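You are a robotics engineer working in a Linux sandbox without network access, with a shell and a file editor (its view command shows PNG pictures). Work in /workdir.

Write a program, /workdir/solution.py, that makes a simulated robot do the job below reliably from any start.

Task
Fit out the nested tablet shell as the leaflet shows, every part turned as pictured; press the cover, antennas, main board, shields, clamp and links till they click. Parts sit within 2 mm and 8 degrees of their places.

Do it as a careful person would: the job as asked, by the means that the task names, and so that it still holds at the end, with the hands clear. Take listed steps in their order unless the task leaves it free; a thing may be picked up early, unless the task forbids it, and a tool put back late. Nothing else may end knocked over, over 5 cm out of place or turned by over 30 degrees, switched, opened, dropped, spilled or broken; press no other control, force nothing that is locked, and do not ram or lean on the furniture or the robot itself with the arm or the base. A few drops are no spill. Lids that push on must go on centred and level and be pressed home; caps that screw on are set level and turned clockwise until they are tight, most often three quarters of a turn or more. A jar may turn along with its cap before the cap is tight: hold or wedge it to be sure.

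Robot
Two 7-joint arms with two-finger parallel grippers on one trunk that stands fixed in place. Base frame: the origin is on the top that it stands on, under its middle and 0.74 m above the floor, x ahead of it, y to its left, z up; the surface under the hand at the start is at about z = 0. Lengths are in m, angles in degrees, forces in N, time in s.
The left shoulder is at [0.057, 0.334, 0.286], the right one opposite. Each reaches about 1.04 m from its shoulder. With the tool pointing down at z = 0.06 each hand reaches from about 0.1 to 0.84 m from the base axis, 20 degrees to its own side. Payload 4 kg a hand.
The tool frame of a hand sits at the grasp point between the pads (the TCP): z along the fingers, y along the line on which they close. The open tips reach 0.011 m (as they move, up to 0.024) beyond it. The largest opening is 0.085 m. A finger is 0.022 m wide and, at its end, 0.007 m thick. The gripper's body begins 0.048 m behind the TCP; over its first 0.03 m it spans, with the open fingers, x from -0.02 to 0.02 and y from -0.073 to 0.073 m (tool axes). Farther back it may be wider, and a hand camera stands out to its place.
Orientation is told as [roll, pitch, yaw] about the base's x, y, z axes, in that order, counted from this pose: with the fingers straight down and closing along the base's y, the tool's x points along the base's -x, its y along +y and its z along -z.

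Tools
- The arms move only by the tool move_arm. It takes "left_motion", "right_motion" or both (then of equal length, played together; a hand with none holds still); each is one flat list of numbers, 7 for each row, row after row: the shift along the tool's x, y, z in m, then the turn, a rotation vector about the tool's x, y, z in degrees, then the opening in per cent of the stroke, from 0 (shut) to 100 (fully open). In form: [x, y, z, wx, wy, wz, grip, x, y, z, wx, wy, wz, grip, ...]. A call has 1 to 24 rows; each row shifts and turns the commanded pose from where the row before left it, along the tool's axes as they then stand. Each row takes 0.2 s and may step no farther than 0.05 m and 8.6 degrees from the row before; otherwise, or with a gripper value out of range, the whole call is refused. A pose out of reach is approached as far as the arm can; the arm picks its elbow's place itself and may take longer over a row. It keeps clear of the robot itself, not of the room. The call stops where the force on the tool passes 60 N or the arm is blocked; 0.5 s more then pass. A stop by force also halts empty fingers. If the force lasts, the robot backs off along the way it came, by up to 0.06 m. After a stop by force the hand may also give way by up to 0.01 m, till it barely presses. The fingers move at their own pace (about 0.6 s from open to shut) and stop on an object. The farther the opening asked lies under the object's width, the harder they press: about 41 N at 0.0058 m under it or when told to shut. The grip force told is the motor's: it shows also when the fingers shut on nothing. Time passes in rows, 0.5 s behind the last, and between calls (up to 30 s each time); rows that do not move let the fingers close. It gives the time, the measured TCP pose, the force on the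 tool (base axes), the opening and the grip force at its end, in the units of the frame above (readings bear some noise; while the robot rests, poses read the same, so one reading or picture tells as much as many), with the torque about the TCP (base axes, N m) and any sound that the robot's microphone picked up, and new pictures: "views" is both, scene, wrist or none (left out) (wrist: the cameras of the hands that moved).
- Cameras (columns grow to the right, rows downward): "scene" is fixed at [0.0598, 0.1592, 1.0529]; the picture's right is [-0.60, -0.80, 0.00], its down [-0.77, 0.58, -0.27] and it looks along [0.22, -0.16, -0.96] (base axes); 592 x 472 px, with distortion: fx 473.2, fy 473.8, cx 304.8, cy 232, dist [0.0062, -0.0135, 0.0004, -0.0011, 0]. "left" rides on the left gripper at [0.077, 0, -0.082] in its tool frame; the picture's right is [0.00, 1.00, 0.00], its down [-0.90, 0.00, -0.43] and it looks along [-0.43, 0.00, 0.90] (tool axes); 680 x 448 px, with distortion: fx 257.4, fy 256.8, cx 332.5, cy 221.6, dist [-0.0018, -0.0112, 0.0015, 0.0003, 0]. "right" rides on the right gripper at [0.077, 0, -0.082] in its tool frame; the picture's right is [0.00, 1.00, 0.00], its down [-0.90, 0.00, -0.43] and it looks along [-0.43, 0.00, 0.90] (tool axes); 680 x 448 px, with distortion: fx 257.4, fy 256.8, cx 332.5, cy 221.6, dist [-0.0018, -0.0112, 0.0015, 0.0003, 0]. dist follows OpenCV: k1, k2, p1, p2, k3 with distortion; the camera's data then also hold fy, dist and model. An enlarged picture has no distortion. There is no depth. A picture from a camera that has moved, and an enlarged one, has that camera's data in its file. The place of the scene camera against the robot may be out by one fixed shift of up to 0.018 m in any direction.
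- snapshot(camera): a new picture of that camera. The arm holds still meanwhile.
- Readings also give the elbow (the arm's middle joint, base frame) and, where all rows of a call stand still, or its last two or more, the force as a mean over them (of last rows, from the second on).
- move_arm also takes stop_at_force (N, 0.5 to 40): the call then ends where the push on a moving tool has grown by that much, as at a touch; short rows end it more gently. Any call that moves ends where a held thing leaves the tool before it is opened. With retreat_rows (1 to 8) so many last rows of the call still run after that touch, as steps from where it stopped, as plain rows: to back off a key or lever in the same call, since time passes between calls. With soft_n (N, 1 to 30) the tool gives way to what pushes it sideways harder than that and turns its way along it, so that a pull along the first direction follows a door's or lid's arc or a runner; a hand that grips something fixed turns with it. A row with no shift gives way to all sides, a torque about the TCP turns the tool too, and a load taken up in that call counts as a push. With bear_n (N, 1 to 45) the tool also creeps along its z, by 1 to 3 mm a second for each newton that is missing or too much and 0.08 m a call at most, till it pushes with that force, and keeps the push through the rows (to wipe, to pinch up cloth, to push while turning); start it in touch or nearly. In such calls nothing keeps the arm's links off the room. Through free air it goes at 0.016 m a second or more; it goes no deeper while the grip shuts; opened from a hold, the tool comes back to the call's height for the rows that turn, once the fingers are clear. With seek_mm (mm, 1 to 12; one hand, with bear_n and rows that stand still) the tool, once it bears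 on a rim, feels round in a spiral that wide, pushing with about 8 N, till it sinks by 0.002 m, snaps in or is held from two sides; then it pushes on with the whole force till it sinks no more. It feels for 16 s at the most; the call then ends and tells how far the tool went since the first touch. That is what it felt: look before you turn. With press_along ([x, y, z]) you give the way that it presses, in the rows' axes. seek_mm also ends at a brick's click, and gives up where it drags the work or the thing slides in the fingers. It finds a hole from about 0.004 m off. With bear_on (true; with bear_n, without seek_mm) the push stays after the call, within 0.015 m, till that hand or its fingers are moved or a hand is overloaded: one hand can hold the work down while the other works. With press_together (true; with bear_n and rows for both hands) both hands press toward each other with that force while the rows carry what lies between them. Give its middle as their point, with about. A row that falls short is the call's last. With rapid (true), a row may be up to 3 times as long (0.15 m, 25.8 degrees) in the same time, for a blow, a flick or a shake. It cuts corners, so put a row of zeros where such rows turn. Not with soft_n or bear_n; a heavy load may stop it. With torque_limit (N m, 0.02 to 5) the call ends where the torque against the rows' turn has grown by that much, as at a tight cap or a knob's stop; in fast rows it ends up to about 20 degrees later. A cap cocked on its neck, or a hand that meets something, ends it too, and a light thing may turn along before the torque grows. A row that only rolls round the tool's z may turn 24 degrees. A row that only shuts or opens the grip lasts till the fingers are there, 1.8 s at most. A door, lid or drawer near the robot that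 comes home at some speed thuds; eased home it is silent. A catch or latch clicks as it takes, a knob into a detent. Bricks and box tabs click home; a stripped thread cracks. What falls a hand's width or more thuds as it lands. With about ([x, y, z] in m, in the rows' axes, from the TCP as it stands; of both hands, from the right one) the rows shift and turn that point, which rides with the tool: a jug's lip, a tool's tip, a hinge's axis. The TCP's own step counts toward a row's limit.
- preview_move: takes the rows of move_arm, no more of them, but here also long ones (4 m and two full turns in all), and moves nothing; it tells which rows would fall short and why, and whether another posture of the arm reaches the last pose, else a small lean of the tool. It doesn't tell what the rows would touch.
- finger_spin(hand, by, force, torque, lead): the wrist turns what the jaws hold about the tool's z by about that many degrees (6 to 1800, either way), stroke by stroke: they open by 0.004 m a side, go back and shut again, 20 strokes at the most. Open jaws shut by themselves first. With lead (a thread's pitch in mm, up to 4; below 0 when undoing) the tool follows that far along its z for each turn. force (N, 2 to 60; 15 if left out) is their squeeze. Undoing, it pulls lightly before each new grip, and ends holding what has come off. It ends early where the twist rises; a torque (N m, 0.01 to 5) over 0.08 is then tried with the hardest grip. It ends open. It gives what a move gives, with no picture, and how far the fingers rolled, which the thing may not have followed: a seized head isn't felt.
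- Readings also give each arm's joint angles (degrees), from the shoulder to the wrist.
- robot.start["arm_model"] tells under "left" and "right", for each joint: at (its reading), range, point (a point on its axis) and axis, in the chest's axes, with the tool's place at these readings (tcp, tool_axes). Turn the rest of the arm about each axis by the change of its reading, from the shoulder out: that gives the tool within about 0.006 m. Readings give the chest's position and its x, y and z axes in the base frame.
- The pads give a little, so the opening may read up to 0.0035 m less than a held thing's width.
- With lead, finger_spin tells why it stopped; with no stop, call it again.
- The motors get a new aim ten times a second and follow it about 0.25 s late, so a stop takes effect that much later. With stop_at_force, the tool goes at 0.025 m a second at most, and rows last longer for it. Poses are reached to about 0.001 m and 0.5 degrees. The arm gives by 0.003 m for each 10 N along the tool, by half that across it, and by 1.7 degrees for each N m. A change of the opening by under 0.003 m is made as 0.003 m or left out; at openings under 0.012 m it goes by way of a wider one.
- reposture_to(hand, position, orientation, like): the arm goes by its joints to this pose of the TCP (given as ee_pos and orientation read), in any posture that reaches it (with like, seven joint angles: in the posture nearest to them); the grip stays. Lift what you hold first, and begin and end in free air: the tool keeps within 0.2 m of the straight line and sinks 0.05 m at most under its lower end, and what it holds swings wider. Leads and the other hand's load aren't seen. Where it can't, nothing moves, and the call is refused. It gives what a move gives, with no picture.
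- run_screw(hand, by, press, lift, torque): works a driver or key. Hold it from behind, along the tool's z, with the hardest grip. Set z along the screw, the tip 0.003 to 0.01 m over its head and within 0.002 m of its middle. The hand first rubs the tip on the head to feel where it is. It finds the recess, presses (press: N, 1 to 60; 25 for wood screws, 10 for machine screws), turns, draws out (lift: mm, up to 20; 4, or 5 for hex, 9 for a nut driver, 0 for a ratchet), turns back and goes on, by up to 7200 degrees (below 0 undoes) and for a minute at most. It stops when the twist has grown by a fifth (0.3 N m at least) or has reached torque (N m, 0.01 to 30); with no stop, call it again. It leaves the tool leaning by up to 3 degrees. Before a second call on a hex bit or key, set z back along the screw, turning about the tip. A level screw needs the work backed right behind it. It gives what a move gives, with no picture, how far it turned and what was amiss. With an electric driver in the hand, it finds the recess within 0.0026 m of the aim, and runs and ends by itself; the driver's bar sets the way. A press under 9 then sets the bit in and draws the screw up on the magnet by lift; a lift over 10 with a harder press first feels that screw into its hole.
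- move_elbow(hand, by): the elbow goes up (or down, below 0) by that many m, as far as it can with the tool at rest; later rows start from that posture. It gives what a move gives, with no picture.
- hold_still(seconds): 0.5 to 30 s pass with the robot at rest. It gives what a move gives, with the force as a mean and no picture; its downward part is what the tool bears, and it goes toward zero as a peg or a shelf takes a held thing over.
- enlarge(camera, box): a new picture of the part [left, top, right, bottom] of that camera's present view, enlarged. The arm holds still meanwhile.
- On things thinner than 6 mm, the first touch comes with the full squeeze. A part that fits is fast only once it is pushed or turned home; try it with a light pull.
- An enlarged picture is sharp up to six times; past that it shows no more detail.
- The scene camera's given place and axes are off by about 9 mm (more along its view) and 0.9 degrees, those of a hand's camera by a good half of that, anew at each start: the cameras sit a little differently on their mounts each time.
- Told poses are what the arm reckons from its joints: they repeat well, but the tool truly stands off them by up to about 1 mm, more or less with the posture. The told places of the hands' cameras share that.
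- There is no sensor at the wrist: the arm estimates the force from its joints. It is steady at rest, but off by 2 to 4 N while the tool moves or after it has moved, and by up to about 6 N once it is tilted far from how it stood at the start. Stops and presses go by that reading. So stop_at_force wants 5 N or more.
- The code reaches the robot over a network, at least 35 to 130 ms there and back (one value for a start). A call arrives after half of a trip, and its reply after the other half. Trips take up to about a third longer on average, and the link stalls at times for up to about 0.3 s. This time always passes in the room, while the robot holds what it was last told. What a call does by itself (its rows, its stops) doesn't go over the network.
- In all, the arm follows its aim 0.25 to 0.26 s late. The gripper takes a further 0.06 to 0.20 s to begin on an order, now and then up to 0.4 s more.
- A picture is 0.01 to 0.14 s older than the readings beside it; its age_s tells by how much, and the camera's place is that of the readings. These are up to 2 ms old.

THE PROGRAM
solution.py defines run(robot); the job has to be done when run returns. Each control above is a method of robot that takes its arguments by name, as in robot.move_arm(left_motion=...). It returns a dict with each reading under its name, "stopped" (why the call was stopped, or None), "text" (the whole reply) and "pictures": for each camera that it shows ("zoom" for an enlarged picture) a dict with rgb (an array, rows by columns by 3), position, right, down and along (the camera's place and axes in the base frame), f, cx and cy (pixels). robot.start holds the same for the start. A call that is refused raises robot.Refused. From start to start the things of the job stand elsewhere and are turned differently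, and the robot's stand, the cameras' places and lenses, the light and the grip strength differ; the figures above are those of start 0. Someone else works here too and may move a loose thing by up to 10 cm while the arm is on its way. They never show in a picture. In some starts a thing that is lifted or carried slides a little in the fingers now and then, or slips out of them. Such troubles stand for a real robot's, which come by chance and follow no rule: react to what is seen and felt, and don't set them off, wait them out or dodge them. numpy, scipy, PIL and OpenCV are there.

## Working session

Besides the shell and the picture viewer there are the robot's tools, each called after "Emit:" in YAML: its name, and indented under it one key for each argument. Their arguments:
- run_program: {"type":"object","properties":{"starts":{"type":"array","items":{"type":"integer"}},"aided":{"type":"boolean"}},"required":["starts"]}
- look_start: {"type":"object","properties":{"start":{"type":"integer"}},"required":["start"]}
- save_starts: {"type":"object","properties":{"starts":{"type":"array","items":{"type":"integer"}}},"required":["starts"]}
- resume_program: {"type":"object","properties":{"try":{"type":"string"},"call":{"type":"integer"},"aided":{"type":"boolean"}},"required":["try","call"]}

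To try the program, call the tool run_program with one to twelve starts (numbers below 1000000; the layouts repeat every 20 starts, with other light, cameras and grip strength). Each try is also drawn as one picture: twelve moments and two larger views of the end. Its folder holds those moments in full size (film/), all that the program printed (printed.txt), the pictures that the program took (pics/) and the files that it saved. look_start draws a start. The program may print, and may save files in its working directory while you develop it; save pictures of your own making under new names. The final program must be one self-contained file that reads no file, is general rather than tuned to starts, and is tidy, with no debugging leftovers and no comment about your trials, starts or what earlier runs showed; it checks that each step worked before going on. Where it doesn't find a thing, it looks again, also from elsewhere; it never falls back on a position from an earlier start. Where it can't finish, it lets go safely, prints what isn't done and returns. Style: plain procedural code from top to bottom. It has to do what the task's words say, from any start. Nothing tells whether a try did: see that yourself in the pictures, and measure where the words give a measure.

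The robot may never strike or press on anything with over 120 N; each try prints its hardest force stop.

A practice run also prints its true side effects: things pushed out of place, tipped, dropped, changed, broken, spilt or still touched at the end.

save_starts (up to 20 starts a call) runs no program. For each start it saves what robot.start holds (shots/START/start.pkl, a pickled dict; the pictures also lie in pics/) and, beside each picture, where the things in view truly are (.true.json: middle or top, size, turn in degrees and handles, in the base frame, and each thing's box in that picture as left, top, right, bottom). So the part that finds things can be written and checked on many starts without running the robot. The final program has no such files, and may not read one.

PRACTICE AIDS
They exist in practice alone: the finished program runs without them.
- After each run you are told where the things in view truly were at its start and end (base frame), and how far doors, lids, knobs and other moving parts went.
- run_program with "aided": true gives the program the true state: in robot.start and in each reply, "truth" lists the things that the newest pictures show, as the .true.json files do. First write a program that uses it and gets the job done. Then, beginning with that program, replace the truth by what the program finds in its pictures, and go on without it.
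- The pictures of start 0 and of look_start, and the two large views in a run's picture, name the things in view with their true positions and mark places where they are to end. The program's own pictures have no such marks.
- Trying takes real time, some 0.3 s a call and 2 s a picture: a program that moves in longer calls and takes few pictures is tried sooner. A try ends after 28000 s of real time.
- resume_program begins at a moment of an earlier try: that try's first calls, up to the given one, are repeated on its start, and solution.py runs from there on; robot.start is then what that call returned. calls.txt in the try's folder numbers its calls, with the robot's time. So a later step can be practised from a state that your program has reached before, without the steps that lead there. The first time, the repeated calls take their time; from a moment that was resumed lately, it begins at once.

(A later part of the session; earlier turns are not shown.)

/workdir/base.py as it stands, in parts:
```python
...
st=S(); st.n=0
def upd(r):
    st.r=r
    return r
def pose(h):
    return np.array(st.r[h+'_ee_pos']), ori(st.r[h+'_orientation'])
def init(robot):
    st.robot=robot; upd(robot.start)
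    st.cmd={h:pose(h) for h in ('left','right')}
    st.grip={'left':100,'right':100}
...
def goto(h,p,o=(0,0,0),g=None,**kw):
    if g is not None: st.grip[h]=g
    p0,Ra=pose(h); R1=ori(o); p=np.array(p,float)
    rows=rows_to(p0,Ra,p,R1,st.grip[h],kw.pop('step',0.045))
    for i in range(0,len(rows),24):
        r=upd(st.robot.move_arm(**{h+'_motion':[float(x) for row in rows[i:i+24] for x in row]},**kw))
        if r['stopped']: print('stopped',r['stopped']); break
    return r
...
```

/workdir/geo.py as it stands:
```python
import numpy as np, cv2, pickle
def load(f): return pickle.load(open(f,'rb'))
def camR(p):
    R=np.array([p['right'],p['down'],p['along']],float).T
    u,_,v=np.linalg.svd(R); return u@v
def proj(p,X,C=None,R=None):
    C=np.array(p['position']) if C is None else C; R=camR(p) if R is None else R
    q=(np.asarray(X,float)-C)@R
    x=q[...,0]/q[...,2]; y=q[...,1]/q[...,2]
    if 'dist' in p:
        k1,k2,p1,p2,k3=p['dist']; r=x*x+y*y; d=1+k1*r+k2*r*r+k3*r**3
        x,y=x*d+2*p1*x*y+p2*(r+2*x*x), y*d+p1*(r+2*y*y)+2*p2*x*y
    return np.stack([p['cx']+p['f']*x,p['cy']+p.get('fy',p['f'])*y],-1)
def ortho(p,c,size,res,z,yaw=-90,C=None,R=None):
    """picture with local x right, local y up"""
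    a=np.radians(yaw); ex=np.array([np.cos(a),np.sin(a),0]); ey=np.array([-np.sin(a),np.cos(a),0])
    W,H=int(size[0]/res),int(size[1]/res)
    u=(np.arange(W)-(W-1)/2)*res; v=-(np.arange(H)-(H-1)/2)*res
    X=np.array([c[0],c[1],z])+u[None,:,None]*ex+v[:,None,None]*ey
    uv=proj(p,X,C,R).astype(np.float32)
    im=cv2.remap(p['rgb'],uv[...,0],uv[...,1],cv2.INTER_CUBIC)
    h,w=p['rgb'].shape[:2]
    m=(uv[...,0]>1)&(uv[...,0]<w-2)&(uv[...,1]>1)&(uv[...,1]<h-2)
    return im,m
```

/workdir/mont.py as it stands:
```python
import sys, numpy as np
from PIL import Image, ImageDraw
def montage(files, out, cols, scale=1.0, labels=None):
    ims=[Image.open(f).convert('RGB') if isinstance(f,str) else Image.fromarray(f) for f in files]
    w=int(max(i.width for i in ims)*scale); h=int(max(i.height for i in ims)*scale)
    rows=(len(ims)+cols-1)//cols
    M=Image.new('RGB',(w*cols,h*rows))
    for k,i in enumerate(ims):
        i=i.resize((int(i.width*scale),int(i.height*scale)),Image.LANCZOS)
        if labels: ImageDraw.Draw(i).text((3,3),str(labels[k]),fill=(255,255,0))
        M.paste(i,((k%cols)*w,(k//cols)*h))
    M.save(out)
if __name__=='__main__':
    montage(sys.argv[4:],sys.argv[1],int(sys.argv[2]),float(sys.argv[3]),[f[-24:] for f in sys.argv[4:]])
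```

View /workdir/v/o.png

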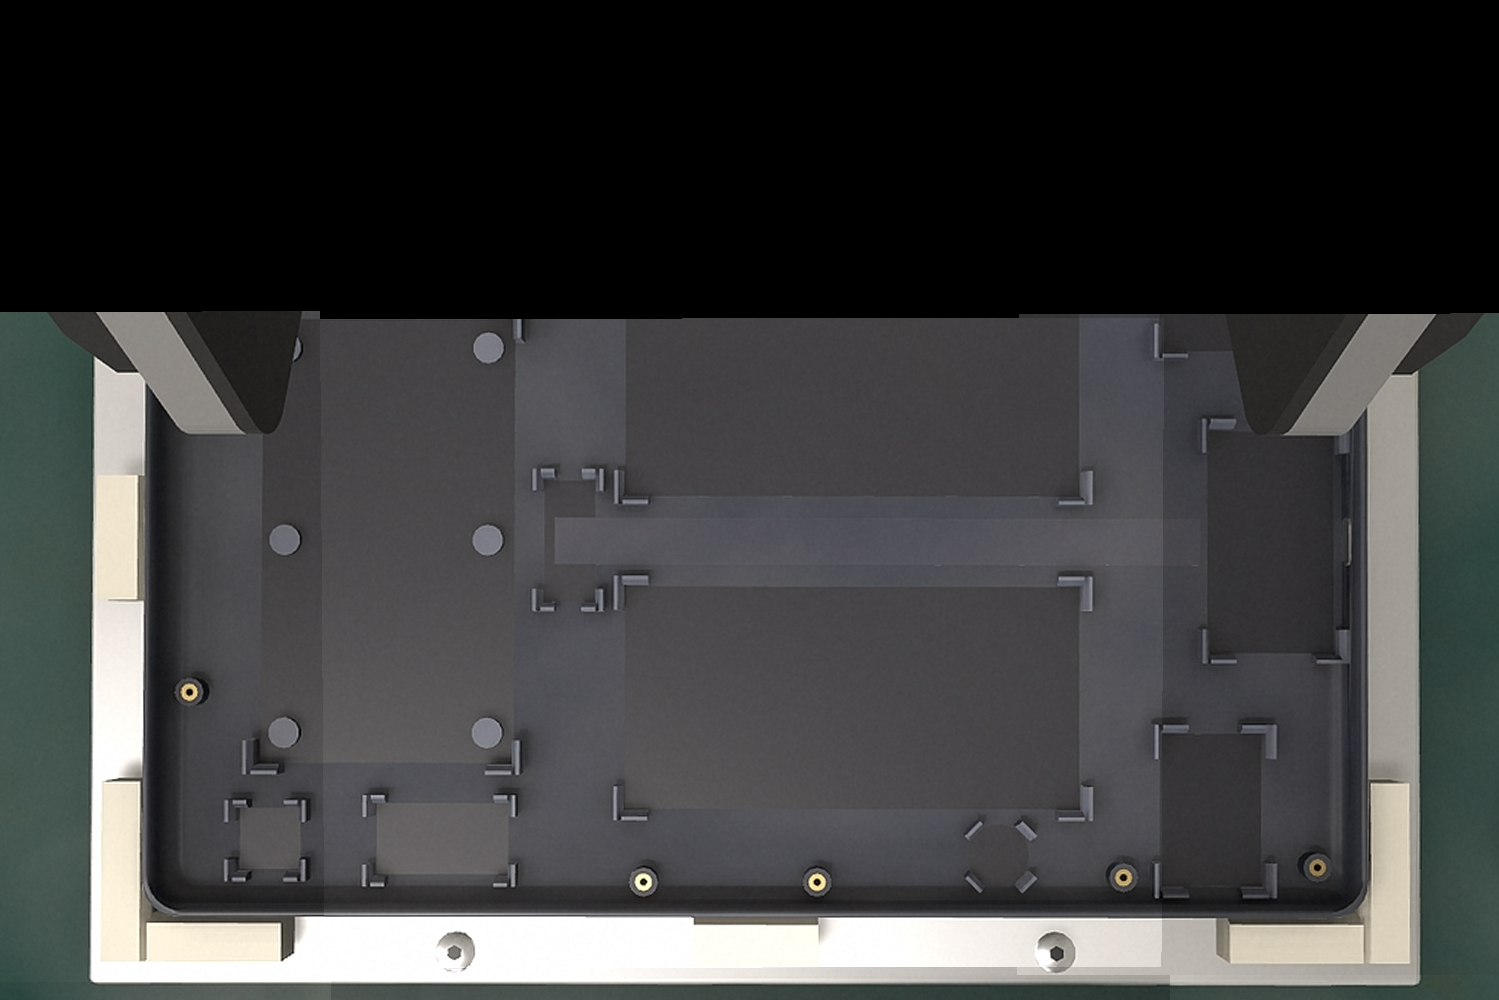

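```bash
cd /workdir; cat > ba1.py <<'E'
from geo import *
from scipy.optimize import least_squares
from scipy.spatial.transform import Rotation as Rot
from PIL import Image
B=np.array([(-21.5,-68),(13,-68),(74.5,-67),(113,-65),(-112,-30),(-112,30),(27,68),(74.5,67),(113,65)])
def w(x,y,z): return np.array([0.32+y/1000,0.03-x/1000,z/1000])
def find_boss(t,X,rad=0.012):
    res=0.0001
    im,m=ortho(t,X[:2],(2*rad,2*rad),res,X[2])
    f=im.astype(np.float32); 
    sc=(f[...,0]-f[...,2])+0.3*f.mean(2)
    yy,xx=np.mgrid[-30:31,-30:31]*0.1; r=np.hypot(xx,yy)
    T=(np.clip((1.8-r)/0.15+.5,0,1)*np.clip((r-0.75)/0.15+.5,0,1)).astype(np.float32)
    c=cv2.matchTemplate(sc,T,cv2.TM_CCOEFF_NORMED)
    ok=cv2.erode(m.astype(np.uint8),np.ones((61,61),np.uint8))[30:-30,30:-30]
    c[ok==0]=0
    j,i=np.unravel_index(c.argmax(),c.shape)
    if c[j,i]<0.75 or not(0<i<c.shape[1]-1 and 0<j<c.shape[0]-1): return None
    di=(c[j,i-1]-c[j,i+1])/(2*(c[j,i-1]-2*c[j,i]+c[j,i+1])); dj=(c[j-1,i]-c[j+1,i])/(2*(c[j-1,i]-2*c[j,i]+c[j+1,i]))
    W=im.shape[1]
    u=(i+di+30-(W-1)/2)*res; v=-(j+dj+30-(W-1)/2)*res
    P=X+np.array([v,-u,0])
    uv=proj(t,P)
    return np.array([(uv[0]-t['cx'])/t['f'],(uv[1]-t['cy'])/t['f']]),c[j,i],im[j:j+61,i:i+61]
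obs=[];cams=[];crops=[]
for k in range(7):
    tiles,r=load(f'runs/006_start0/t{k}.pkl')
    cams.append((np.mean([t['position'] for t in tiles],0),camR(tiles[2])))
    for t in tiles:
        for b,(x,y) in enumerate(B):
            o=find_boss(t,w(x,y,16))
            if o: obs.append((k,b,o[0])); crops.append(o[2]); print(k,b,o[0].round(5),round(float(o[1]),2))
pickle.dump((obs,cams),open('v/obs.pkl','wb'))
import mont; mont.montage(crops,'v/o.png',12,2)
E
python3 ba1.py
```

```text
0 4 [ 0.59071 -0.59895] 0.92
0 5 [ 0.5166  -0.27056] 0.92
1 3 [-0.29889 -0.75302] 0.92
1 3 [-0.29885 -0.75289] 0.92
1 0 [ 0.68298 -0.77922] 0.84
1 1 [ 0.42908 -0.77973] 0.8
1 5 [ 1.02236 -0.09617] 0.89
2 0 [-0.34586 -0.77645] 0.92
2 1 [-0.59862 -0.77659] 0.91
2 4 [ 0.28197 -0.47187] 0.92
2 5 [ 0.23996 -0.0965 ] 0.92
3 2 [-0.57759 -0.68141] 0.87
3 3 [-0.86186 -0.66288] 0.87
3 0 [ 0.15774 -0.69221] 0.89
3 1 [-0.11034 -0.69161] 0.89
3 4 [ 0.70496 -0.41407] 0.88
4 2 [-0.2901  -0.20753] 0.93
4 3 [-0.44309 -0.19985] 0.93
4 0 [ 0.08892 -0.21057] 0.93
4 1 [-0.04825 -0.21094] 0.94
4 2 [-0.29004 -0.20756] 0.93
4 4 [ 0.44606 -0.06008] 0.93
5 6 [-0.3505  -0.31072] 0.92
5 7 [-0.51285 -0.54834] 0.92
5 8 [-0.64875 -0.75895] 0.92
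5 0 [ 0.29628 -0.46615] 0.91
5 1 [ 0.22743 -0.63553] 0.93
6 1 [-0.2679 -0.5638] 0.93
6 0 [-0.19353 -0.74775] 0.9
6 1 [-0.26776 -0.56379] 0.92
6 7 [ 0.13032 -0.01641] 0.91
```

View /workdir/v/o.png

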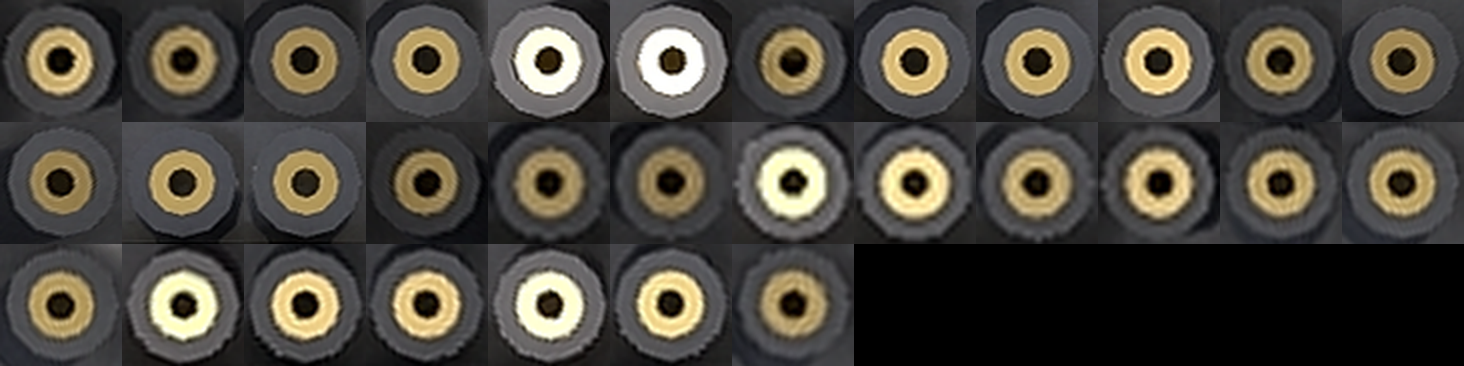

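```bash
cd /workdir; cat geo.py >> base.py; cat >> base.py <<'E'
def toolcam(h):
    p,R=pose(h)
    Rc=np.array([[0,1,0],[-0.9026,0,-0.4305],[-0.4305,0,0.9026]]).T
    return dict(position=p+R@np.array([0.077,0,-0.082]),right=R@Rc[:,0],down=R@Rc[:,1],along=R@Rc[:,2],f=257.4,cx=332.5,cy=221.6)
def zoom_on(h,X):
    uv=proj(toolcam(h),X); lo=np.clip(uv.min(0),0,[679,447]); hi=np.clip(uv.max(0),0,[679,447])
    return st.robot.enlarge(camera=h,box=[int(lo[0]),int(lo[1]),int(hi[0]),int(hi[1])])['pictures']['zoom']
E
cat base.py > solution.py; cat >> solution.py <<'E'
def run(robot):
    init(robot)
    V=dict(views='none')
    X=np.array([[0.32+a*0.082,0.03+b*0.125,0.016] for a in(-1,1) for b in (-1,1)])
    data=[]
    for h,o,park in (('left','right',(0.35,-0.45,0.30)),('right','left',(0.35,0.45,0.30))):
        goto(o,park,(0,0,0),100,**V)
        for yaw,pit,d,z in [(0,0,0.05,0.17),(0,0,0.05,0.12),(0,0,0.07,0.25),(0,-20,-0.0,0.17),(0,20,0.08,0.2),(45,0,0.05,0.2),(90,0,0.04,0.2),(90,0,0.04,0.26),(45,15,0.07,0.2),(0,0,0.05,0.17),(-45,0,0.05,0.2),(-90,0,0.04,0.2),(-90,0,0.04,0.26),(-45,-15,0.01,0.2),(0,0,0.05,0.17)]:
            p=(0.32+d*np.cos(np.radians(yaw)),0.03+d*np.sin(np.radians(yaw)),z)
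            r=goto(h,p,(0,pit,yaw),100,**V)
            print(h,np.round(p,4),yaw,pit,r[h+'_ee_pos'],r[h+'_orientation'],r[h+'_joint angles'],r[h+'_contact_force'],[l for l in r['text'].split('\n') if 'allow' in l])
            r=upd(robot.hold_still(seconds=0.5))
            data.append((h,zoom_on(h,X),{a:b for a,b in r.items() if a!='pictures'}))
        for i in range(3):
            r=upd(robot.move_arm(**{h+'_motion':[0,0,0,0,0,0,100]},**V)); print('zero',r[h+'_ee_pos'],r[h+'_orientation'])
        for d in (0.001,0.0005,0.0003,0.0003,-0.0003,-0.0003,-0.0005,-0.001):
            r=upd(robot.move_arm(**{h+'_motion':[d,d,d,0,0,0,100]},**V)); print('small',d,r[h+'_ee_pos'],r[h+'_orientation'])
        fing=[]
        for g in (100,70,50,35,25,15,0):
            r=upd(robot.move_arm(**{h+'_motion':[0,0,0,0,0,0,g]},**V)); print('grip',g,r['time'],r[h+'_finger_gap'],r[h+'_gripper_force'])
            r=upd(robot.hold_still(seconds=0.5)); print('   ',r[h+'_finger_gap'])
            fing.append((r[h+'_finger_gap'],robot.enlarge(camera=h,box=[190,230,475,400])['pictures']['zoom'],{a:b for a,b in r.items() if a!='pictures'}))
        pickle.dump(fing,open(f'fing_{h}.pkl','wb'))
    pickle.dump(data,open('data.pkl','wb'))
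E
```

```text
(no output)
```

Emit:
run_program:
  starts: [0]
  aided: true

```text
start 0: the program ran to its end; ended at 143 s after 156 calls; force stops 0; side effects: none; picture: runs/007_start0/film.png
truly, at the start (base frame, m): kitted charging board middle [0.401, -0.368, 0.015], turned 74.0 degrees; vibration motor middle [0.255, -0.193, 0.016], turned -106.0 degrees; headphone jack middle [0.237, -0.254, 0.016], turned 166.0 degrees; volume key block middle [0.261, -0.342, 0.016], turned -20.0 degrees; rear camera middle [0.266, 0.265, 0.016], turned -59.0 degrees; front camera middle [0.231, 0.342, 0.016], turned -73.0 degrees; battery cell middle [0.366, -0.22, 0.015], turned -104.0 degrees; speaker box middle [0.308, -0.177, 0.016], turned -103.0 degrees; battery cell middle [0.33, -0.339, 0.015], turned -108.0 degrees; speaker box middle [0.293, -0.235, 0.016], turned -14.0 degrees; port cover middle [0.273, -0.29, 0.015], turned -109.0 degrees; ribbon clamp middle [0.258, 0.396, 0.016], turned -69.0 degrees; main board middle [0.394, 0.314, 0.015], turned -63.0 degrees; large shield middle [0.39, 0.396, 0.012], turned 25.0 degrees; small shield middle [0.361, 0.457, 0.012], turned -68.0 degrees; antenna middle [0.317, 0.274, 0.016], turned -62.0 degrees
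truly, at the end (base frame, m): kitted charging board middle [0.401, -0.368, 0.015], turned 74.0 degrees; vibration motor middle [0.255, -0.193, 0.016], turned -106.0 degrees; headphone jack middle [0.237, -0.254, 0.016], turned 166.0 degrees; volume key block middle [0.261, -0.342, 0.016], turned -20.0 degrees; rear camera middle [0.266, 0.265, 0.016], turned -59.0 degrees; front camera middle [0.231, 0.342, 0.016], turned -73.0 degrees; battery cell middle [0.366, -0.22, 0.015], turned -104.0 degrees; speaker box middle [0.308, -0.177, 0.016], turned -103.0 degrees; battery cell middle [0.33, -0.339, 0.015], turned -108.0 degrees; speaker box middle [0.293, -0.235, 0.016], turned -14.0 degrees; port cover middle [0.273, -0.29, 0.015], turned -109.0 degrees; ribbon clamp middle [0.258, 0.396, 0.016], turned -69.0 degrees; main board middle [0.394, 0.314, 0.015], turned -63.0 degrees; large shield middle [0.39, 0.396, 0.012], turned 25.0 degrees; small shield middle [0.361, 0.457, 0.012], turned -68.0 degrees; antenna middle [0.317, 0.274, 0.016], turned -62.0 degrees
 of: [360.0, -10.0]"]
right [0.32 0.07 0.26] 90 0 [0.3192, 0.0704, 0.2601] [0.1, 0.0, 90.2] [18.5, 48.1, -80.6, 81.4, 47.2, 88.8, 174.3] [1.4, -0.5, -1.2] ["right joints allow a turn about the tool's z of: [360.0, -10.0]"]
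right [0.3695 0.0795 0.2   ] 45 15 [0.3694, 0.0792, 0.1994] [-0.1, 15.1, 44.5] [28.1, 57.0, -62.2, 61.5, 39.6, 97.7, 145.0] [0.4, 0.0, -0.4] ["right joints allow a turn about the tool's z of: [360.0, -40.0]"]
right [0.37 0.03 0.17] 0 0 [0.37, 0.0303, 0.1695] [0.0, -0.2, 0.1] [16.6, 42.5, -56.3, 91.5, 37.9, 66.8, 98.5] [1.2, -0.2, -0.2] ["right joints allow a turn about the tool's z of: [360.0, -100.0]"]
right [ 0.3554 -0.0054  0.2   ] -45 0 [0.3555, -0.0048, 0.2008] [0.1, -0.1, -45.1] [16.4, 31.7, -47.8, 96.0, 25.8, 63.8, 63.3] [-0.4, 0.1, -0.2] ["right joints allow a turn about the tool's z of: [320.0, -150.0]"]
right [ 0.32 -0.01  0.2 ] -90 0 [0.32, -0.0104, 0.1995] [-0.1, -0.1, -90.1] [24.5, 25.3, -36.8, 101.2, 17.3, 59.4, 22.3] [2.5, -0.2, 0.0] ["right joints allow a turn about the tool's z of: [280.0, -200.0]"]
right [ 0.32 -0.01  0.26] -90 0 [0.3202, -0.0105, 0.2607] [0.0, 0.0, -90.0] [22.8, 21.1, -38.4, 94.5, 13.8, 69.2, 25.7] [1.4, 0.6, -0.5] ["right joints allow a turn about the tool's z of: [220.0, -200.0]"]
right [0.3271 0.0229 0.2   ] -45 -15 [0.3274, 0.0228, 0.2007] [0.2, -14.9, -45.1] [36.4, 33.1, -40.9, 93.0, 35.9, 72.6, 46.5] [-0.5, -1.7, 0.3] ["right joints allow a turn about the tool's z of: [290.0, -160.0]"]
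right [0.37 0.03 0.17] 0 0 [0.3704, 0.0296, 0.1706] [0.0, 0.4, 0.0] [16.1, 43.0, -57.0, 91.0, 37.9, 67.5, 98.7] [0.0, -0.4, 0.1] ["right joints allow a turn about the tool's z of: [360.0, -100.0]"]
zero [0.3703, 0.0297, 0.1706] [-0.1, 0.3, -0.2]
zero [0.3703, 0.0297, 0.1706] [-0.1, 0.3, -0.2]
zero [0.3703, 0.0297, 0.1706] [-0.1, 0.3, -0.2]
small 0.001 [0.3692, 0.0306, 0.169] [-0.1, 0.3, -0.2]
small 0.0005 [0.3683, 0.0315, 0.1688] [-0.1, 0.3, -0.2]
small 0.0003 [0.3685, 0.0315, 0.1682] [-0.1, 0.3, -0.2]
small 0.0003 [0.3674, 0.0322, 0.1679] [-0.1, 0.3, -0.2]
small -0.0003 [0.3683, 0.0314, 0.1678] [-0.1, 0.3, -0.2]
small -0.0003 [0.3682, 0.0313, 0.169] [-0.1, 0.3, -0.2]
small -0.0005 [0.3692, 0.0309, 0.1688] [-0.1, 0.3, -0.2]
small -0.001 [0.3701, 0.03, 0.1701] [0.0, 0.3, -0.2]
grip 100 128.2 0.0851 0.1
    0.0851
grip 70 130.8 0.0591 0.1
    0.0591
grip 50 133.2 0.0419 0.0
    0.0419
grip 35 135.4 0.03 0.1
    0.03
grip 25 137.6 0.0211 0.0
    0.0211
grip 15 139.8 0.0132 0.1
    0.0132
grip 0 142.1 0.0 30.9
    0.0
```

```bash
cd /workdir; head -36 runs/007_start0/printed.txt | sed 's/joints allow a turn about the tool.s z of//'; cat > ba2.py <<'E'
import sys
from geo import *
from scipy.optimize import least_squares
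from scipy.spatial.transform import Rotation as Rot
src=open('ba1.py').read(); exec(src[:src.index('obs=[]')])
data=load(sys.argv[1])
R0=np.diag([-1.,1.,-1.])
obs=[]
for k,(h,t,r) in enumerate(data):
    n=0
    for b,(x,y) in enumerate(B):
        o=find_boss(t,w(x,y,16),0.015)
        if o: obs.append((k,b,o[0])); n+=1
    print(k,h,n,end='; ')
pickle.dump(obs,open('v/obs.pkl','wb'))
# free bundle: boss xy free, z common ; cameras free with weak prior
K=len(data); ks=np.array([o[0] for o in obs]); bs=np.array([o[1] for o in obs]); uv=np.array([o[2] for o in obs])
C0=np.array([t['position'] for h,t,r in data]); Rs=np.array([camR(t) for h,t,r in data]); hs=np.array([h=='right' for h,t,r in data]).astype(int)
def unpack(x): return x[:18].reshape(9,2),x[18],x[19:31].reshape(2,6),x[31:].reshape(K,6)
def res(x):
    P,z,he,d=unpack(x)
    X=np.c_[0.32+P[:,1]/1e3,0.03-P[:,0]/1e3,np.full(9,z/1e3)]
    C=C0+np.einsum('kij,kj->ki',Rs,he[hs,:3]/1e3)+d[:,:3]/1e3
    R=Rot.from_rotvec(np.radians(d[:,3:])).as_matrix()@Rs@Rot.from_rotvec(np.radians(he[hs,3:])).as_matrix()
    q=np.einsum('kij,ki->kj',R[ks],X[bs]-C[ks])
    return np.r_[((q[:,:2]/q[:,2:]-uv)/1e-4).ravel(),(d[:,:3]/0.5).ravel(),(d[:,3:]/0.1).ravel(),(he[:,:3]/10).ravel(),(he[:,3:]/2).ravel()]
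x=np.r_[B.ravel(),16,np.zeros(12+6*K)]
s=least_squares(res,x,loss='soft_l1',f_scale=2); P,z,he,d=unpack(s.x)
np.set_printoptions(precision=2,suppress=True,linewidth=150)
print(); print(P,z); print(he); print('rms',np.sqrt(np.mean(res(s.x)[:2*len(obs)]**2)))
for k in range(K): print(data[k][0],data[k][2][data[k][0]+'_orientation'],d[k])
E
python3 ba2.py runs/007_start0/data.pkl
python3 - <<'E'
from geo import *; import mont
f=load('runs/007_start0/fing_left.pkl'); g=load('runs/007_start0/fing_right.pkl')
mont.montage([x[1]['rgb'] for x in (f[0],f[3],f[6],g[0],g[3],g[6])],'v/o.png',3,0.9)
E
```

```text
left [0.37 0.03 0.17] 0 0 [0.3703, 0.0311, 0.1708] [-0.1, -0.1, 0.1] [8.8, 36.2, -54.5, 100.2, 33.3, 61.2, 105.1] [0.7, -1.2, -0.8] ["left : [100.0, -360.0]"]
left [0.37 0.03 0.12] 0 0 [0.3699, 0.0294, 0.1195] [0.0, 0.0, 0.1] [11.7, 40.4, -50.4, 103.9, 38.0, 54.3, 101.1] [0.3, -0.1, 0.1] ["left : [100.0, -360.0]"]
left [0.39 0.03 0.25] 0 0 [0.3902, 0.0297, 0.2489] [0.1, 0.1, 0.0] [6.6, 32.8, -57.6, 89.0, 28.4, 74.1, 111.9] [-1.1, -0.5, -0.6] ["left : [100.0, -320.0]"]
left [0.32 0.03 0.17] 0 -20 [0.3203, 0.0297, 0.1704] [0.1, -20.0, -0.3] [32.5, 21.3, -38.5, 118.8, 46.3, 46.4, 78.7] [2.3, -2.5, 0.4] ["left : [120.0, -340.0]"]
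left [0.4  0.03 0.2 ] 0 20 [0.3993, 0.0308, 0.2] [-0.1, 19.8, 0.0] [6.9, 47.4, -53.7, 77.3, 20.6, 83.8, 121.6] [0.5, -0.2, -2.4] ["left : [90.0, -360.0]"]
left [0.3554 0.0654 0.2   ] 45 0 [0.3549, 0.066, 0.1998] [0.3, 0.2, 45.0] [11.0, 24.6, -42.2, 103.8, 18.8, 59.1, 74.5] [0.7, 0.0, -1.9] ["left : [150.0, -340.0]"]
left [0.32 0.07 0.2 ] 90 0 [0.3197, 0.0693, 0.1997] [0.0, 0.0, 90.2] [19.7, 18.5, -32.3, 109.2, 11.9, 55.6, 32.4] [-0.1, -2.3, -0.7] ["left : [200.0, -230.0]"]
left [0.32 0.07 0.26] 90 0 [0.319, 0.0702, 0.2609] [-0.1, 0.1, 90.0] [17.6, 13.7, -33.6, 102.4, 8.2, 66.2, 36.2] [-0.3, -0.1, -1.8] ["left : [200.0, -220.0]"]
left [0.3695 0.0795 0.2   ] 45 15 [0.3704, 0.0801, 0.2002] [-0.3, 15.0, 45.2] [-2.7, 28.0, -43.3, 102.0, 4.5, 58.7, 95.0] [0.8, 0.6, -1.0] ["left : [140.0, -340.0]"]
left [0.37 0.03 0.17] 0 0 [0.3697, 0.0295, 0.17] [0.0, 0.1, 0.0] [13.5, 33.1, -46.0, 100.1, 27.3, 58.7, 110.5] [0.6, -0.6, 0.5] ["left : [100.0, -360.0]"]
left [ 0.3554 -0.0054  0.2   ] -45 0 [0.3559, -0.0054, 0.1994] [0.3, -0.2, -45.3] [12.8, 37.3, -58.6, 94.4, 34.3, 67.9, 145.7] [-0.1, -0.5, -0.3] ["left : [60.0, -360.0]"]
left [ 0.32 -0.01  0.2 ] -90 0 [0.3189, -0.0097, 0.2002] [-0.1, 0.0, -90.0] [9.0, 45.7, -77.3, 97.7, 46.0, 75.5, 174.3] [1.0, -2.1, 0.1] ["left : [20.0, -360.0]"]
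left [ 0.32 -0.01  0.26] -90 0 [0.3199, -0.0104, 0.2601] [-0.1, -0.1, -89.9] [7.6, 49.2, -90.7, 91.0, 49.1, 89.7, 171.1] [1.4, -2.8, 1.0] ["left : [20.0, -360.0]"]
left [0.3271 0.0229 0.2   ] -45 -15 [0.3276, 0.0231, 0.2001] [0.0, -15.0, -44.9] [-5.6, 37.3, -83.7, 116.2, 55.3, 57.1, 121.9] [-1.1, -0.4, -0.2] ["left : [70.0, -350.0]"]
left [0.37 0.03 0.17] 0 0 [0.3701, 0.0294, 0.1696] [0.2, 0.1, -0.1] [4.2, 43.0, -66.6, 99.6, 42.7, 67.3, 96.7] [-0.9, -1.9, -2.1] ["left : [100.0, -360.0]"]
zero [0.3701, 0.0295, 0.1696] [0.0, 0.0, 0.0]
zero [0.3701, 0.0295, 0.1696] [0.0, 0.0, 0.0]
zero [0.3701, 0.0295, 0.1696] [0.0, 0.0, 0.0]
small 0.001 [0.3687, 0.0305, 0.1694] [0.0, 0.0, 0.0]
small 0.0005 [0.3685, 0.0306, 0.1683] [0.0, 0.0, 0.0]
small 0.0003 [0.3679, 0.0311, 0.1683] [0.0, 0.0, 0.0]
small 0.0003 [0.3679, 0.0311, 0.1683] [0.0, 0.0, 0.0]
small -0.0003 [0.3679, 0.0311, 0.1683] [0.0, 0.0, 0.0]
small -0.0003 [0.3679, 0.0311, 0.1683] [0.0, 0.0, 0.0]
small -0.0005 [0.3687, 0.0306, 0.1692] [0.0, 0.0, 0.0]
small -0.001 [0.3703, 0.0296, 0.1698] [0.0, 0.0, 0.0]
grip 100 56.8 0.0851 0.0
    0.0851
grip 70 59.2 0.0591 0.0
    0.0591
grip 50 61.4 0.0422 0.0
    0.0422
grip 35 63.6 0.029 0.0
    0.029
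grip 25 65.8 0.0211 0.1
    0.0211
0 left 9; 1 left 9; 2 left 9; 3 left 6; 4 left 9; 5 left 7; 6 left 7; 7 left 9; 8 left 9; 9 left 9; 10 left 8; 11 left 6; 12 left 8; 13 left 8; 14 left 9; 15 right 8; 16 right 8; 17 right 8; 18 right 5; 19 right 8; 20 right 5; 21 right 5; 22 right 4; 23 right 0; 24 right 8; 25 right 5; 26 right 3; 27 right 3; 28 right 4; 29 right 8; 
[[ -21.82  -67.26]
 [  12.17  -67.26]
 [  72.16  -66.25]
 [ 110.15  -64.25]
 [-110.83  -30.29]
 [-110.84   29.72]
 [  20.22   66.72]
 [  72.23   65.71]
 [ 110.21   63.71]] 16.252538460760157
[[ 1.42  5.22  0.96 -0.64 -0.11 -0.1 ]
 [-5.05 -6.67  5.49  0.25 -0.29  0.22]]
rms 0.8045125508032125
left [0.0, -0.1, 0.1] [ 0.3   0.04  0.02  0.01 -0.01 -0.  ]
left [0.0, -0.1, 0.1] [ 0.32 -0.02 -0.09 -0.    0.01  0.  ]
left [0.1, 0.1, 0.0] [ 0.07  0.03 -0.14  0.02 -0.   -0.  ]
left [0.1, -19.9, -0.3] [ 0.23  0.23  0.02  0.02 -0.03 -0.01]
left [-0.2, 19.8, 0.0] [-0.13 -0.06  0.15 -0.   -0.    0.  ]
left [0.3, 0.3, 44.9] [ 0.43 -0.04 -0.1   0.01 -0.08 -0.01]
left [0.0, 0.0, 90.0] [ 0.51  0.13 -0.18  0.05 -0.18 -0.02]
left [0.0, 0.0, 90.0] [ 0.22 -0.21 -0.03  0.08 -0.22  0.  ]
left [-0.2, 14.9, 45.3] [ 0.5  -0.08  0.2  -0.01 -0.03  0.  ]
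left [0.0, 0.1, -0.1] [ 0.25 -0.02 -0.14  0.02 -0.01  0.02]
left [0.3, -0.2, -45.2] [-0.1   0.66 -0.01  0.07 -0.07  0.02]
left [-0.1, 0.0, -89.9] [ 0.35  0.57  0.05  0.1  -0.07 -0.  ]
left [-0.1, 0.0, -89.9] [ 0.05  0.51  0.29  0.17 -0.09  0.02]
left [0.0, -15.0, -45.0] [ 0.02  0.59 -0.09  0.05 -0.03  0.01]
left [0.0, 0.0, 0.0] [ 0.52  0.08  0.04 -0.    0.    0.01]
right [-0.2, 0.1, 0.0] [-0.2  -0.11 -0.11  0.   -0.02 -0.01]
right [-0.1, 0.0, 0.0] [-0.2  -0.25 -0.06 -0.01  0.02  0.01]
right [0.1, 0.0, 0.1] [-0.28 -0.09  0.12  0.01 -0.01  0.  ]
right [0.1, -19.6, -0.3] [-0.22  0.05  0.13  0.02  0.   -0.01]
right [-0.1, 19.7, 0.1] [-0.22 -0.04 -0.36  0.    0.01  0.01]
right [0.0, -0.1, 44.9] [-0.04  0.14  0.19 -0.04  0.1  -0.02]
right [0.1, 0.0, 90.2] [-1.13  0.    0.17  0.02 -0.11 -0.01]
right [0.1, 0.0, 90.2] [-0.59 -0.01 -0.13 -0.04  0.03 -0.04]
right [-0.1, 14.9, 44.6] [ 0.  0.  0. -0.  0. -0.]
right [0.0, -0.2, 0.1] [-0.23 -0.14  0.06  0.01 -0.04  0.01]
right [0.1, -0.1, -45.0] [-0.01 -0.46  0.02  0.01  0.01  0.02]
right [-0.1, -0.1, -90.0] [-0.12 -0.61 -0.08 -0.05  0.01 -0.03]
right [-0.1, -0.1, -90.0] [-0.12 -0.43 -0.15 -0.04  0.02  0.05]
right [0.2, -14.9, -45.1] [-0.09 -0.31  0.15  0.02 -0.04  0.01]
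right [-0.1, 0.3, -0.2] [-0.34 -0.02  0.05  0.02  0.    0.01]
```

View /workdir/v/o.png

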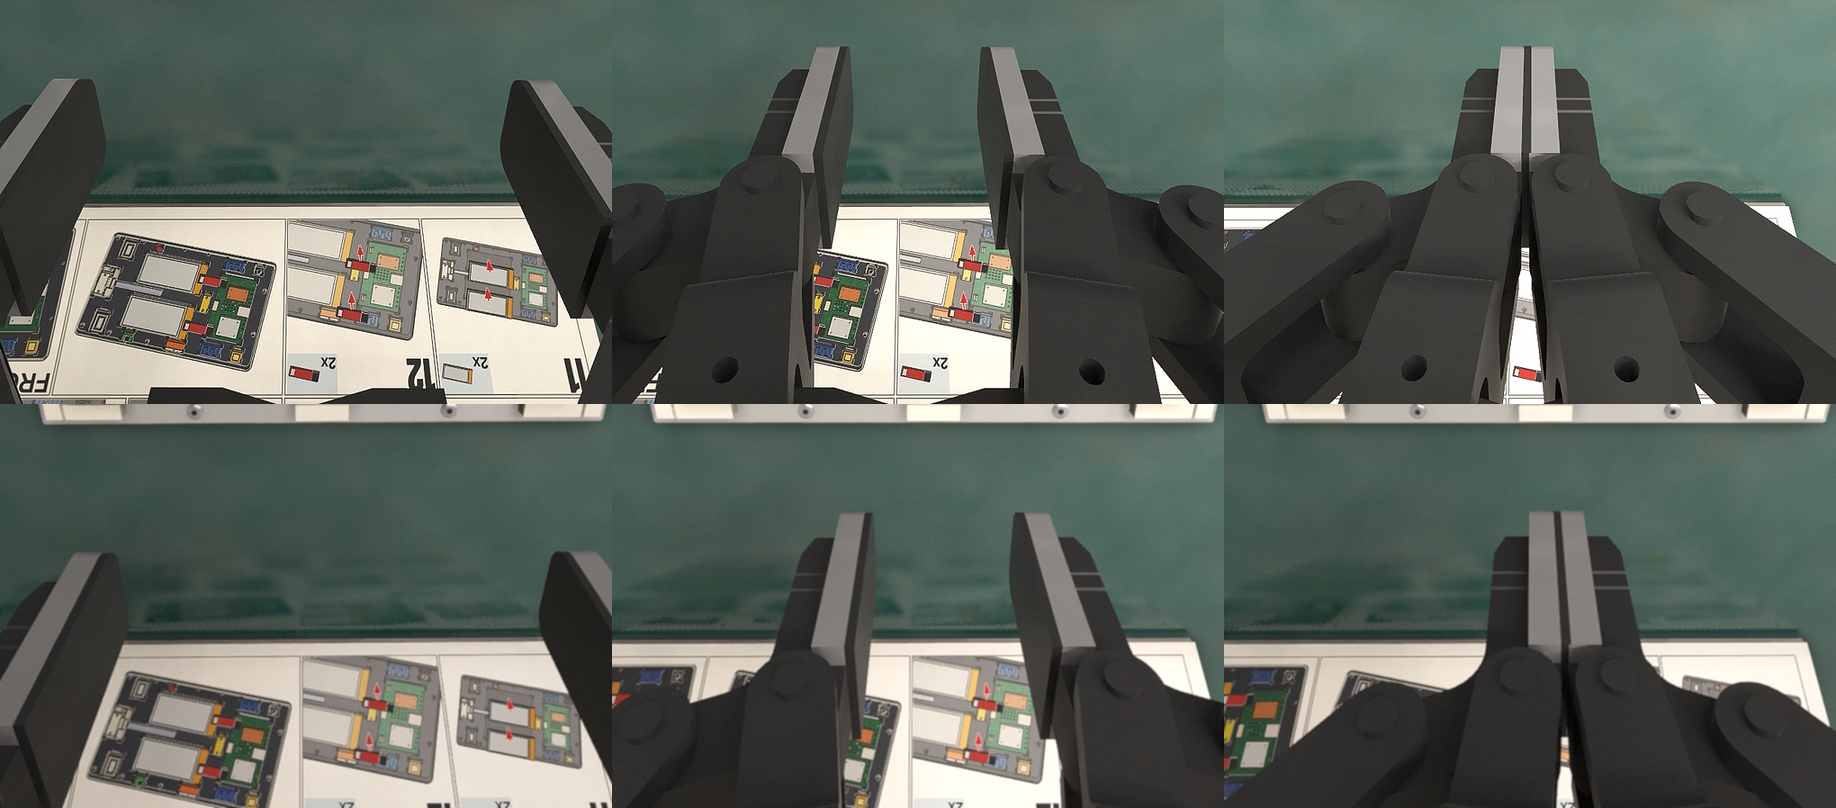

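```bash
cd /workdir
cat base.py > solution.py; cat >> solution.py <<'E'
def run(robot):
    init(robot)
    V=dict(views='none')
    def W(x,y,z=14): return [0.32+y/1000,0.03-x/1000,z/1000]
    def box(x0,x1,y0,y1): return np.array([W(a,b) for a in (x0,x1) for b in (y0,y1)])
    goto('right',(0.35,-0.45,0.30),(0,0,0),100,**V)
    data=[]
    h='left'
    for p,o in [((0.385,0.03,0.23),(0,0,0)),((0.31,0.03,0.13),(0,-32,0)),((0.32,0.05,0.15),(0,0,0)),((0.32,-0.03,0.17),(-25,0,90)),((0.32,0.09,0.17),(25,0,-90))]:
        goto(h,p,o,100,**V); upd(robot.hold_still(seconds=1))
        if o==(0,0,0) and p[2]<0.2: continue
        whole=zoom_on(h,box(-130,130,-85,85))
        tiles=[zoom_on(h,box(x,x+90,y,y+56)) for x in (-135,-45,45) for y in (-84,-28,28)]
        data.append((whole,tiles))
    pickle.dump(data,open('data.pkl','wb'))
E
cat > shellpnp.py <<'E'
from geo import *
from scipy.optimize import least_squares
from scipy.spatial.transform import Rotation as Rot
src=open('ba1.py').read(); exec(src[:src.index('obs=[]')])
B=np.array([(-22,-67),(12,-67),(72,-66),(110,-64),(-111,-30),(-111,30),(20,67),(72,66),(110,64)],float)
ZB=16.25
def pnp(pics):
    X=[];uv=[]
    for t in pics:
        for x,y in B:
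            o=find_boss(t,w(x,y,ZB),0.018)
            if o: X.append(w(x,y,ZB)); uv.append(o[0])
    X=np.array(X);uv=np.array(uv);C0=np.array(pics[0]['position']);R0=camR(pics[0])
    def cam(x): return C0+x[:3]/1e3, Rot.from_rotvec(np.radians(x[3:])).as_matrix()@R0
    def res(x):
        C,R=cam(x); q=(X-C)@R; return ((q[:,:2]/q[:,2:]-uv)/1e-4).ravel()
    s=least_squares(res,np.zeros(6),loss='soft_l1'); print(len(X),s.x.round(2),np.sqrt(np.mean(s.fun**2)))
    C,R=cam(s.x)
    for t in pics: t.update(position=C,right=R[:,0],down=R[:,1],along=R[:,2])
E
```

```text
(no output)
```

Emit:
run_program:
  starts: [0]
  aided: true

```text
start 0: the program ran to its end; ended at 30 s after 51 calls; force stops 0; side effects: none; picture: runs/008_start0/film.png
truly, at the start (base frame, m): kitted charging board middle [0.401, -0.368, 0.015], turned 74.0 degrees; vibration motor middle [0.255, -0.193, 0.016], turned -106.0 degrees; headphone jack middle [0.237, -0.254, 0.016], turned 166.0 degrees; volume key block middle [0.261, -0.342, 0.016], turned -20.0 degrees; rear camera middle [0.266, 0.265, 0.016], turned -59.0 degrees; front camera middle [0.231, 0.342, 0.016], turned -73.0 degrees; battery cell middle [0.366, -0.22, 0.015], turned -104.0 degrees; speaker box middle [0.308, -0.177, 0.016], turned -103.0 degrees; battery cell middle [0.33, -0.339, 0.015], turned -108.0 degrees; speaker box middle [0.293, -0.235, 0.016], turned -14.0 degrees; port cover middle [0.273, -0.29, 0.015], turned -109.0 degrees; ribbon clamp middle [0.258, 0.396, 0.016], turned -69.0 degrees; main board middle [0.394, 0.314, 0.015], turned -63.0 degrees; large shield middle [0.39, 0.396, 0.012], turned 25.0 degrees; small shield middle [0.361, 0.457, 0.012], turned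 -68.0 degrees; antenna middle [0.317, 0.274, 0.016], turned -62.0 degrees
truly, at the end (base frame, m): kitted charging board middle [0.401, -0.368, 0.015], turned 74.0 degrees; vibration motor middle [0.255, -0.193, 0.016], turned -106.0 degrees; headphone jack middle [0.237, -0.254, 0.016], turned 166.0 degrees; volume key block middle [0.261, -0.342, 0.016], turned -20.0 degrees; rear camera middle [0.266, 0.265, 0.016], turned -59.0 degrees; battery cell middle [0.366, -0.22, 0.015], turned -104.0 degrees; speaker box middle [0.308, -0.177, 0.016], turned -103.0 degrees; battery cell middle [0.33, -0.339, 0.015], turned -108.0 degrees; speaker box middle [0.293, -0.235, 0.016], turned -14.0 degrees; port cover middle [0.273, -0.29, 0.015], turned -109.0 degrees; ribbon clamp middle [0.258, 0.396, 0.016], turned -69.0 degrees; main board middle [0.394, 0.314, 0.015], turned -63.0 degrees; large shield middle [0.39, 0.396, 0.012], turned 25.0 degrees; small shield middle [0.361, 0.457, 0.012], turned -68.0 degrees; antenna middle [0.317, 0.274, 0.016], turned -62.0 degrees; battery link middle [0.33, 0.373, 0.014], turned -61.0 degrees
```

```bash
cd /workdir; cat > m1.py <<'E'
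from shellpnp import *
from PIL import Image
data=load('runs/008_start0/data.pkl')
for whole,tiles in data: pnp([whole]+tiles)
pickle.dump(data,open('v/shelldata.pkl','wb'))
def mosaic(k,c,size,res,z):
    whole,tiles=data[k]
    ref,m0=ortho(whole,c,size,res,z); out=ref.copy()
    for t in tiles:
        im,m=ortho(t,c,size,res,z); m&=m0
        if m.sum()>100:
            g=np.median(ref[m].astype(float).sum(1)/(im[m].astype(float).sum(1)+1)); out[m]=np.clip(im[m]*g,0,255)
    return out
o=mosaic(0,(0.32,0.03),(0.27,0.18),0.00015,0.0135)
Image.fromarray(o).save('v/o.png')
E
python3 m1.py
```

```text
18 [ 5.88  1.7   1.53 -0.15 -0.55  0.06] 2.1071765693980384
18 [ 4.71  1.53  3.57 -0.19 -0.57 -0.08] 5.964714740242321
21 [-0.57  5.25  0.78  0.54 -0.24  0.27] 2.7808329012868094
19 [ 1.53 -4.18  1.81 -0.5   0.15 -0.17] 3.2537421498162047
```

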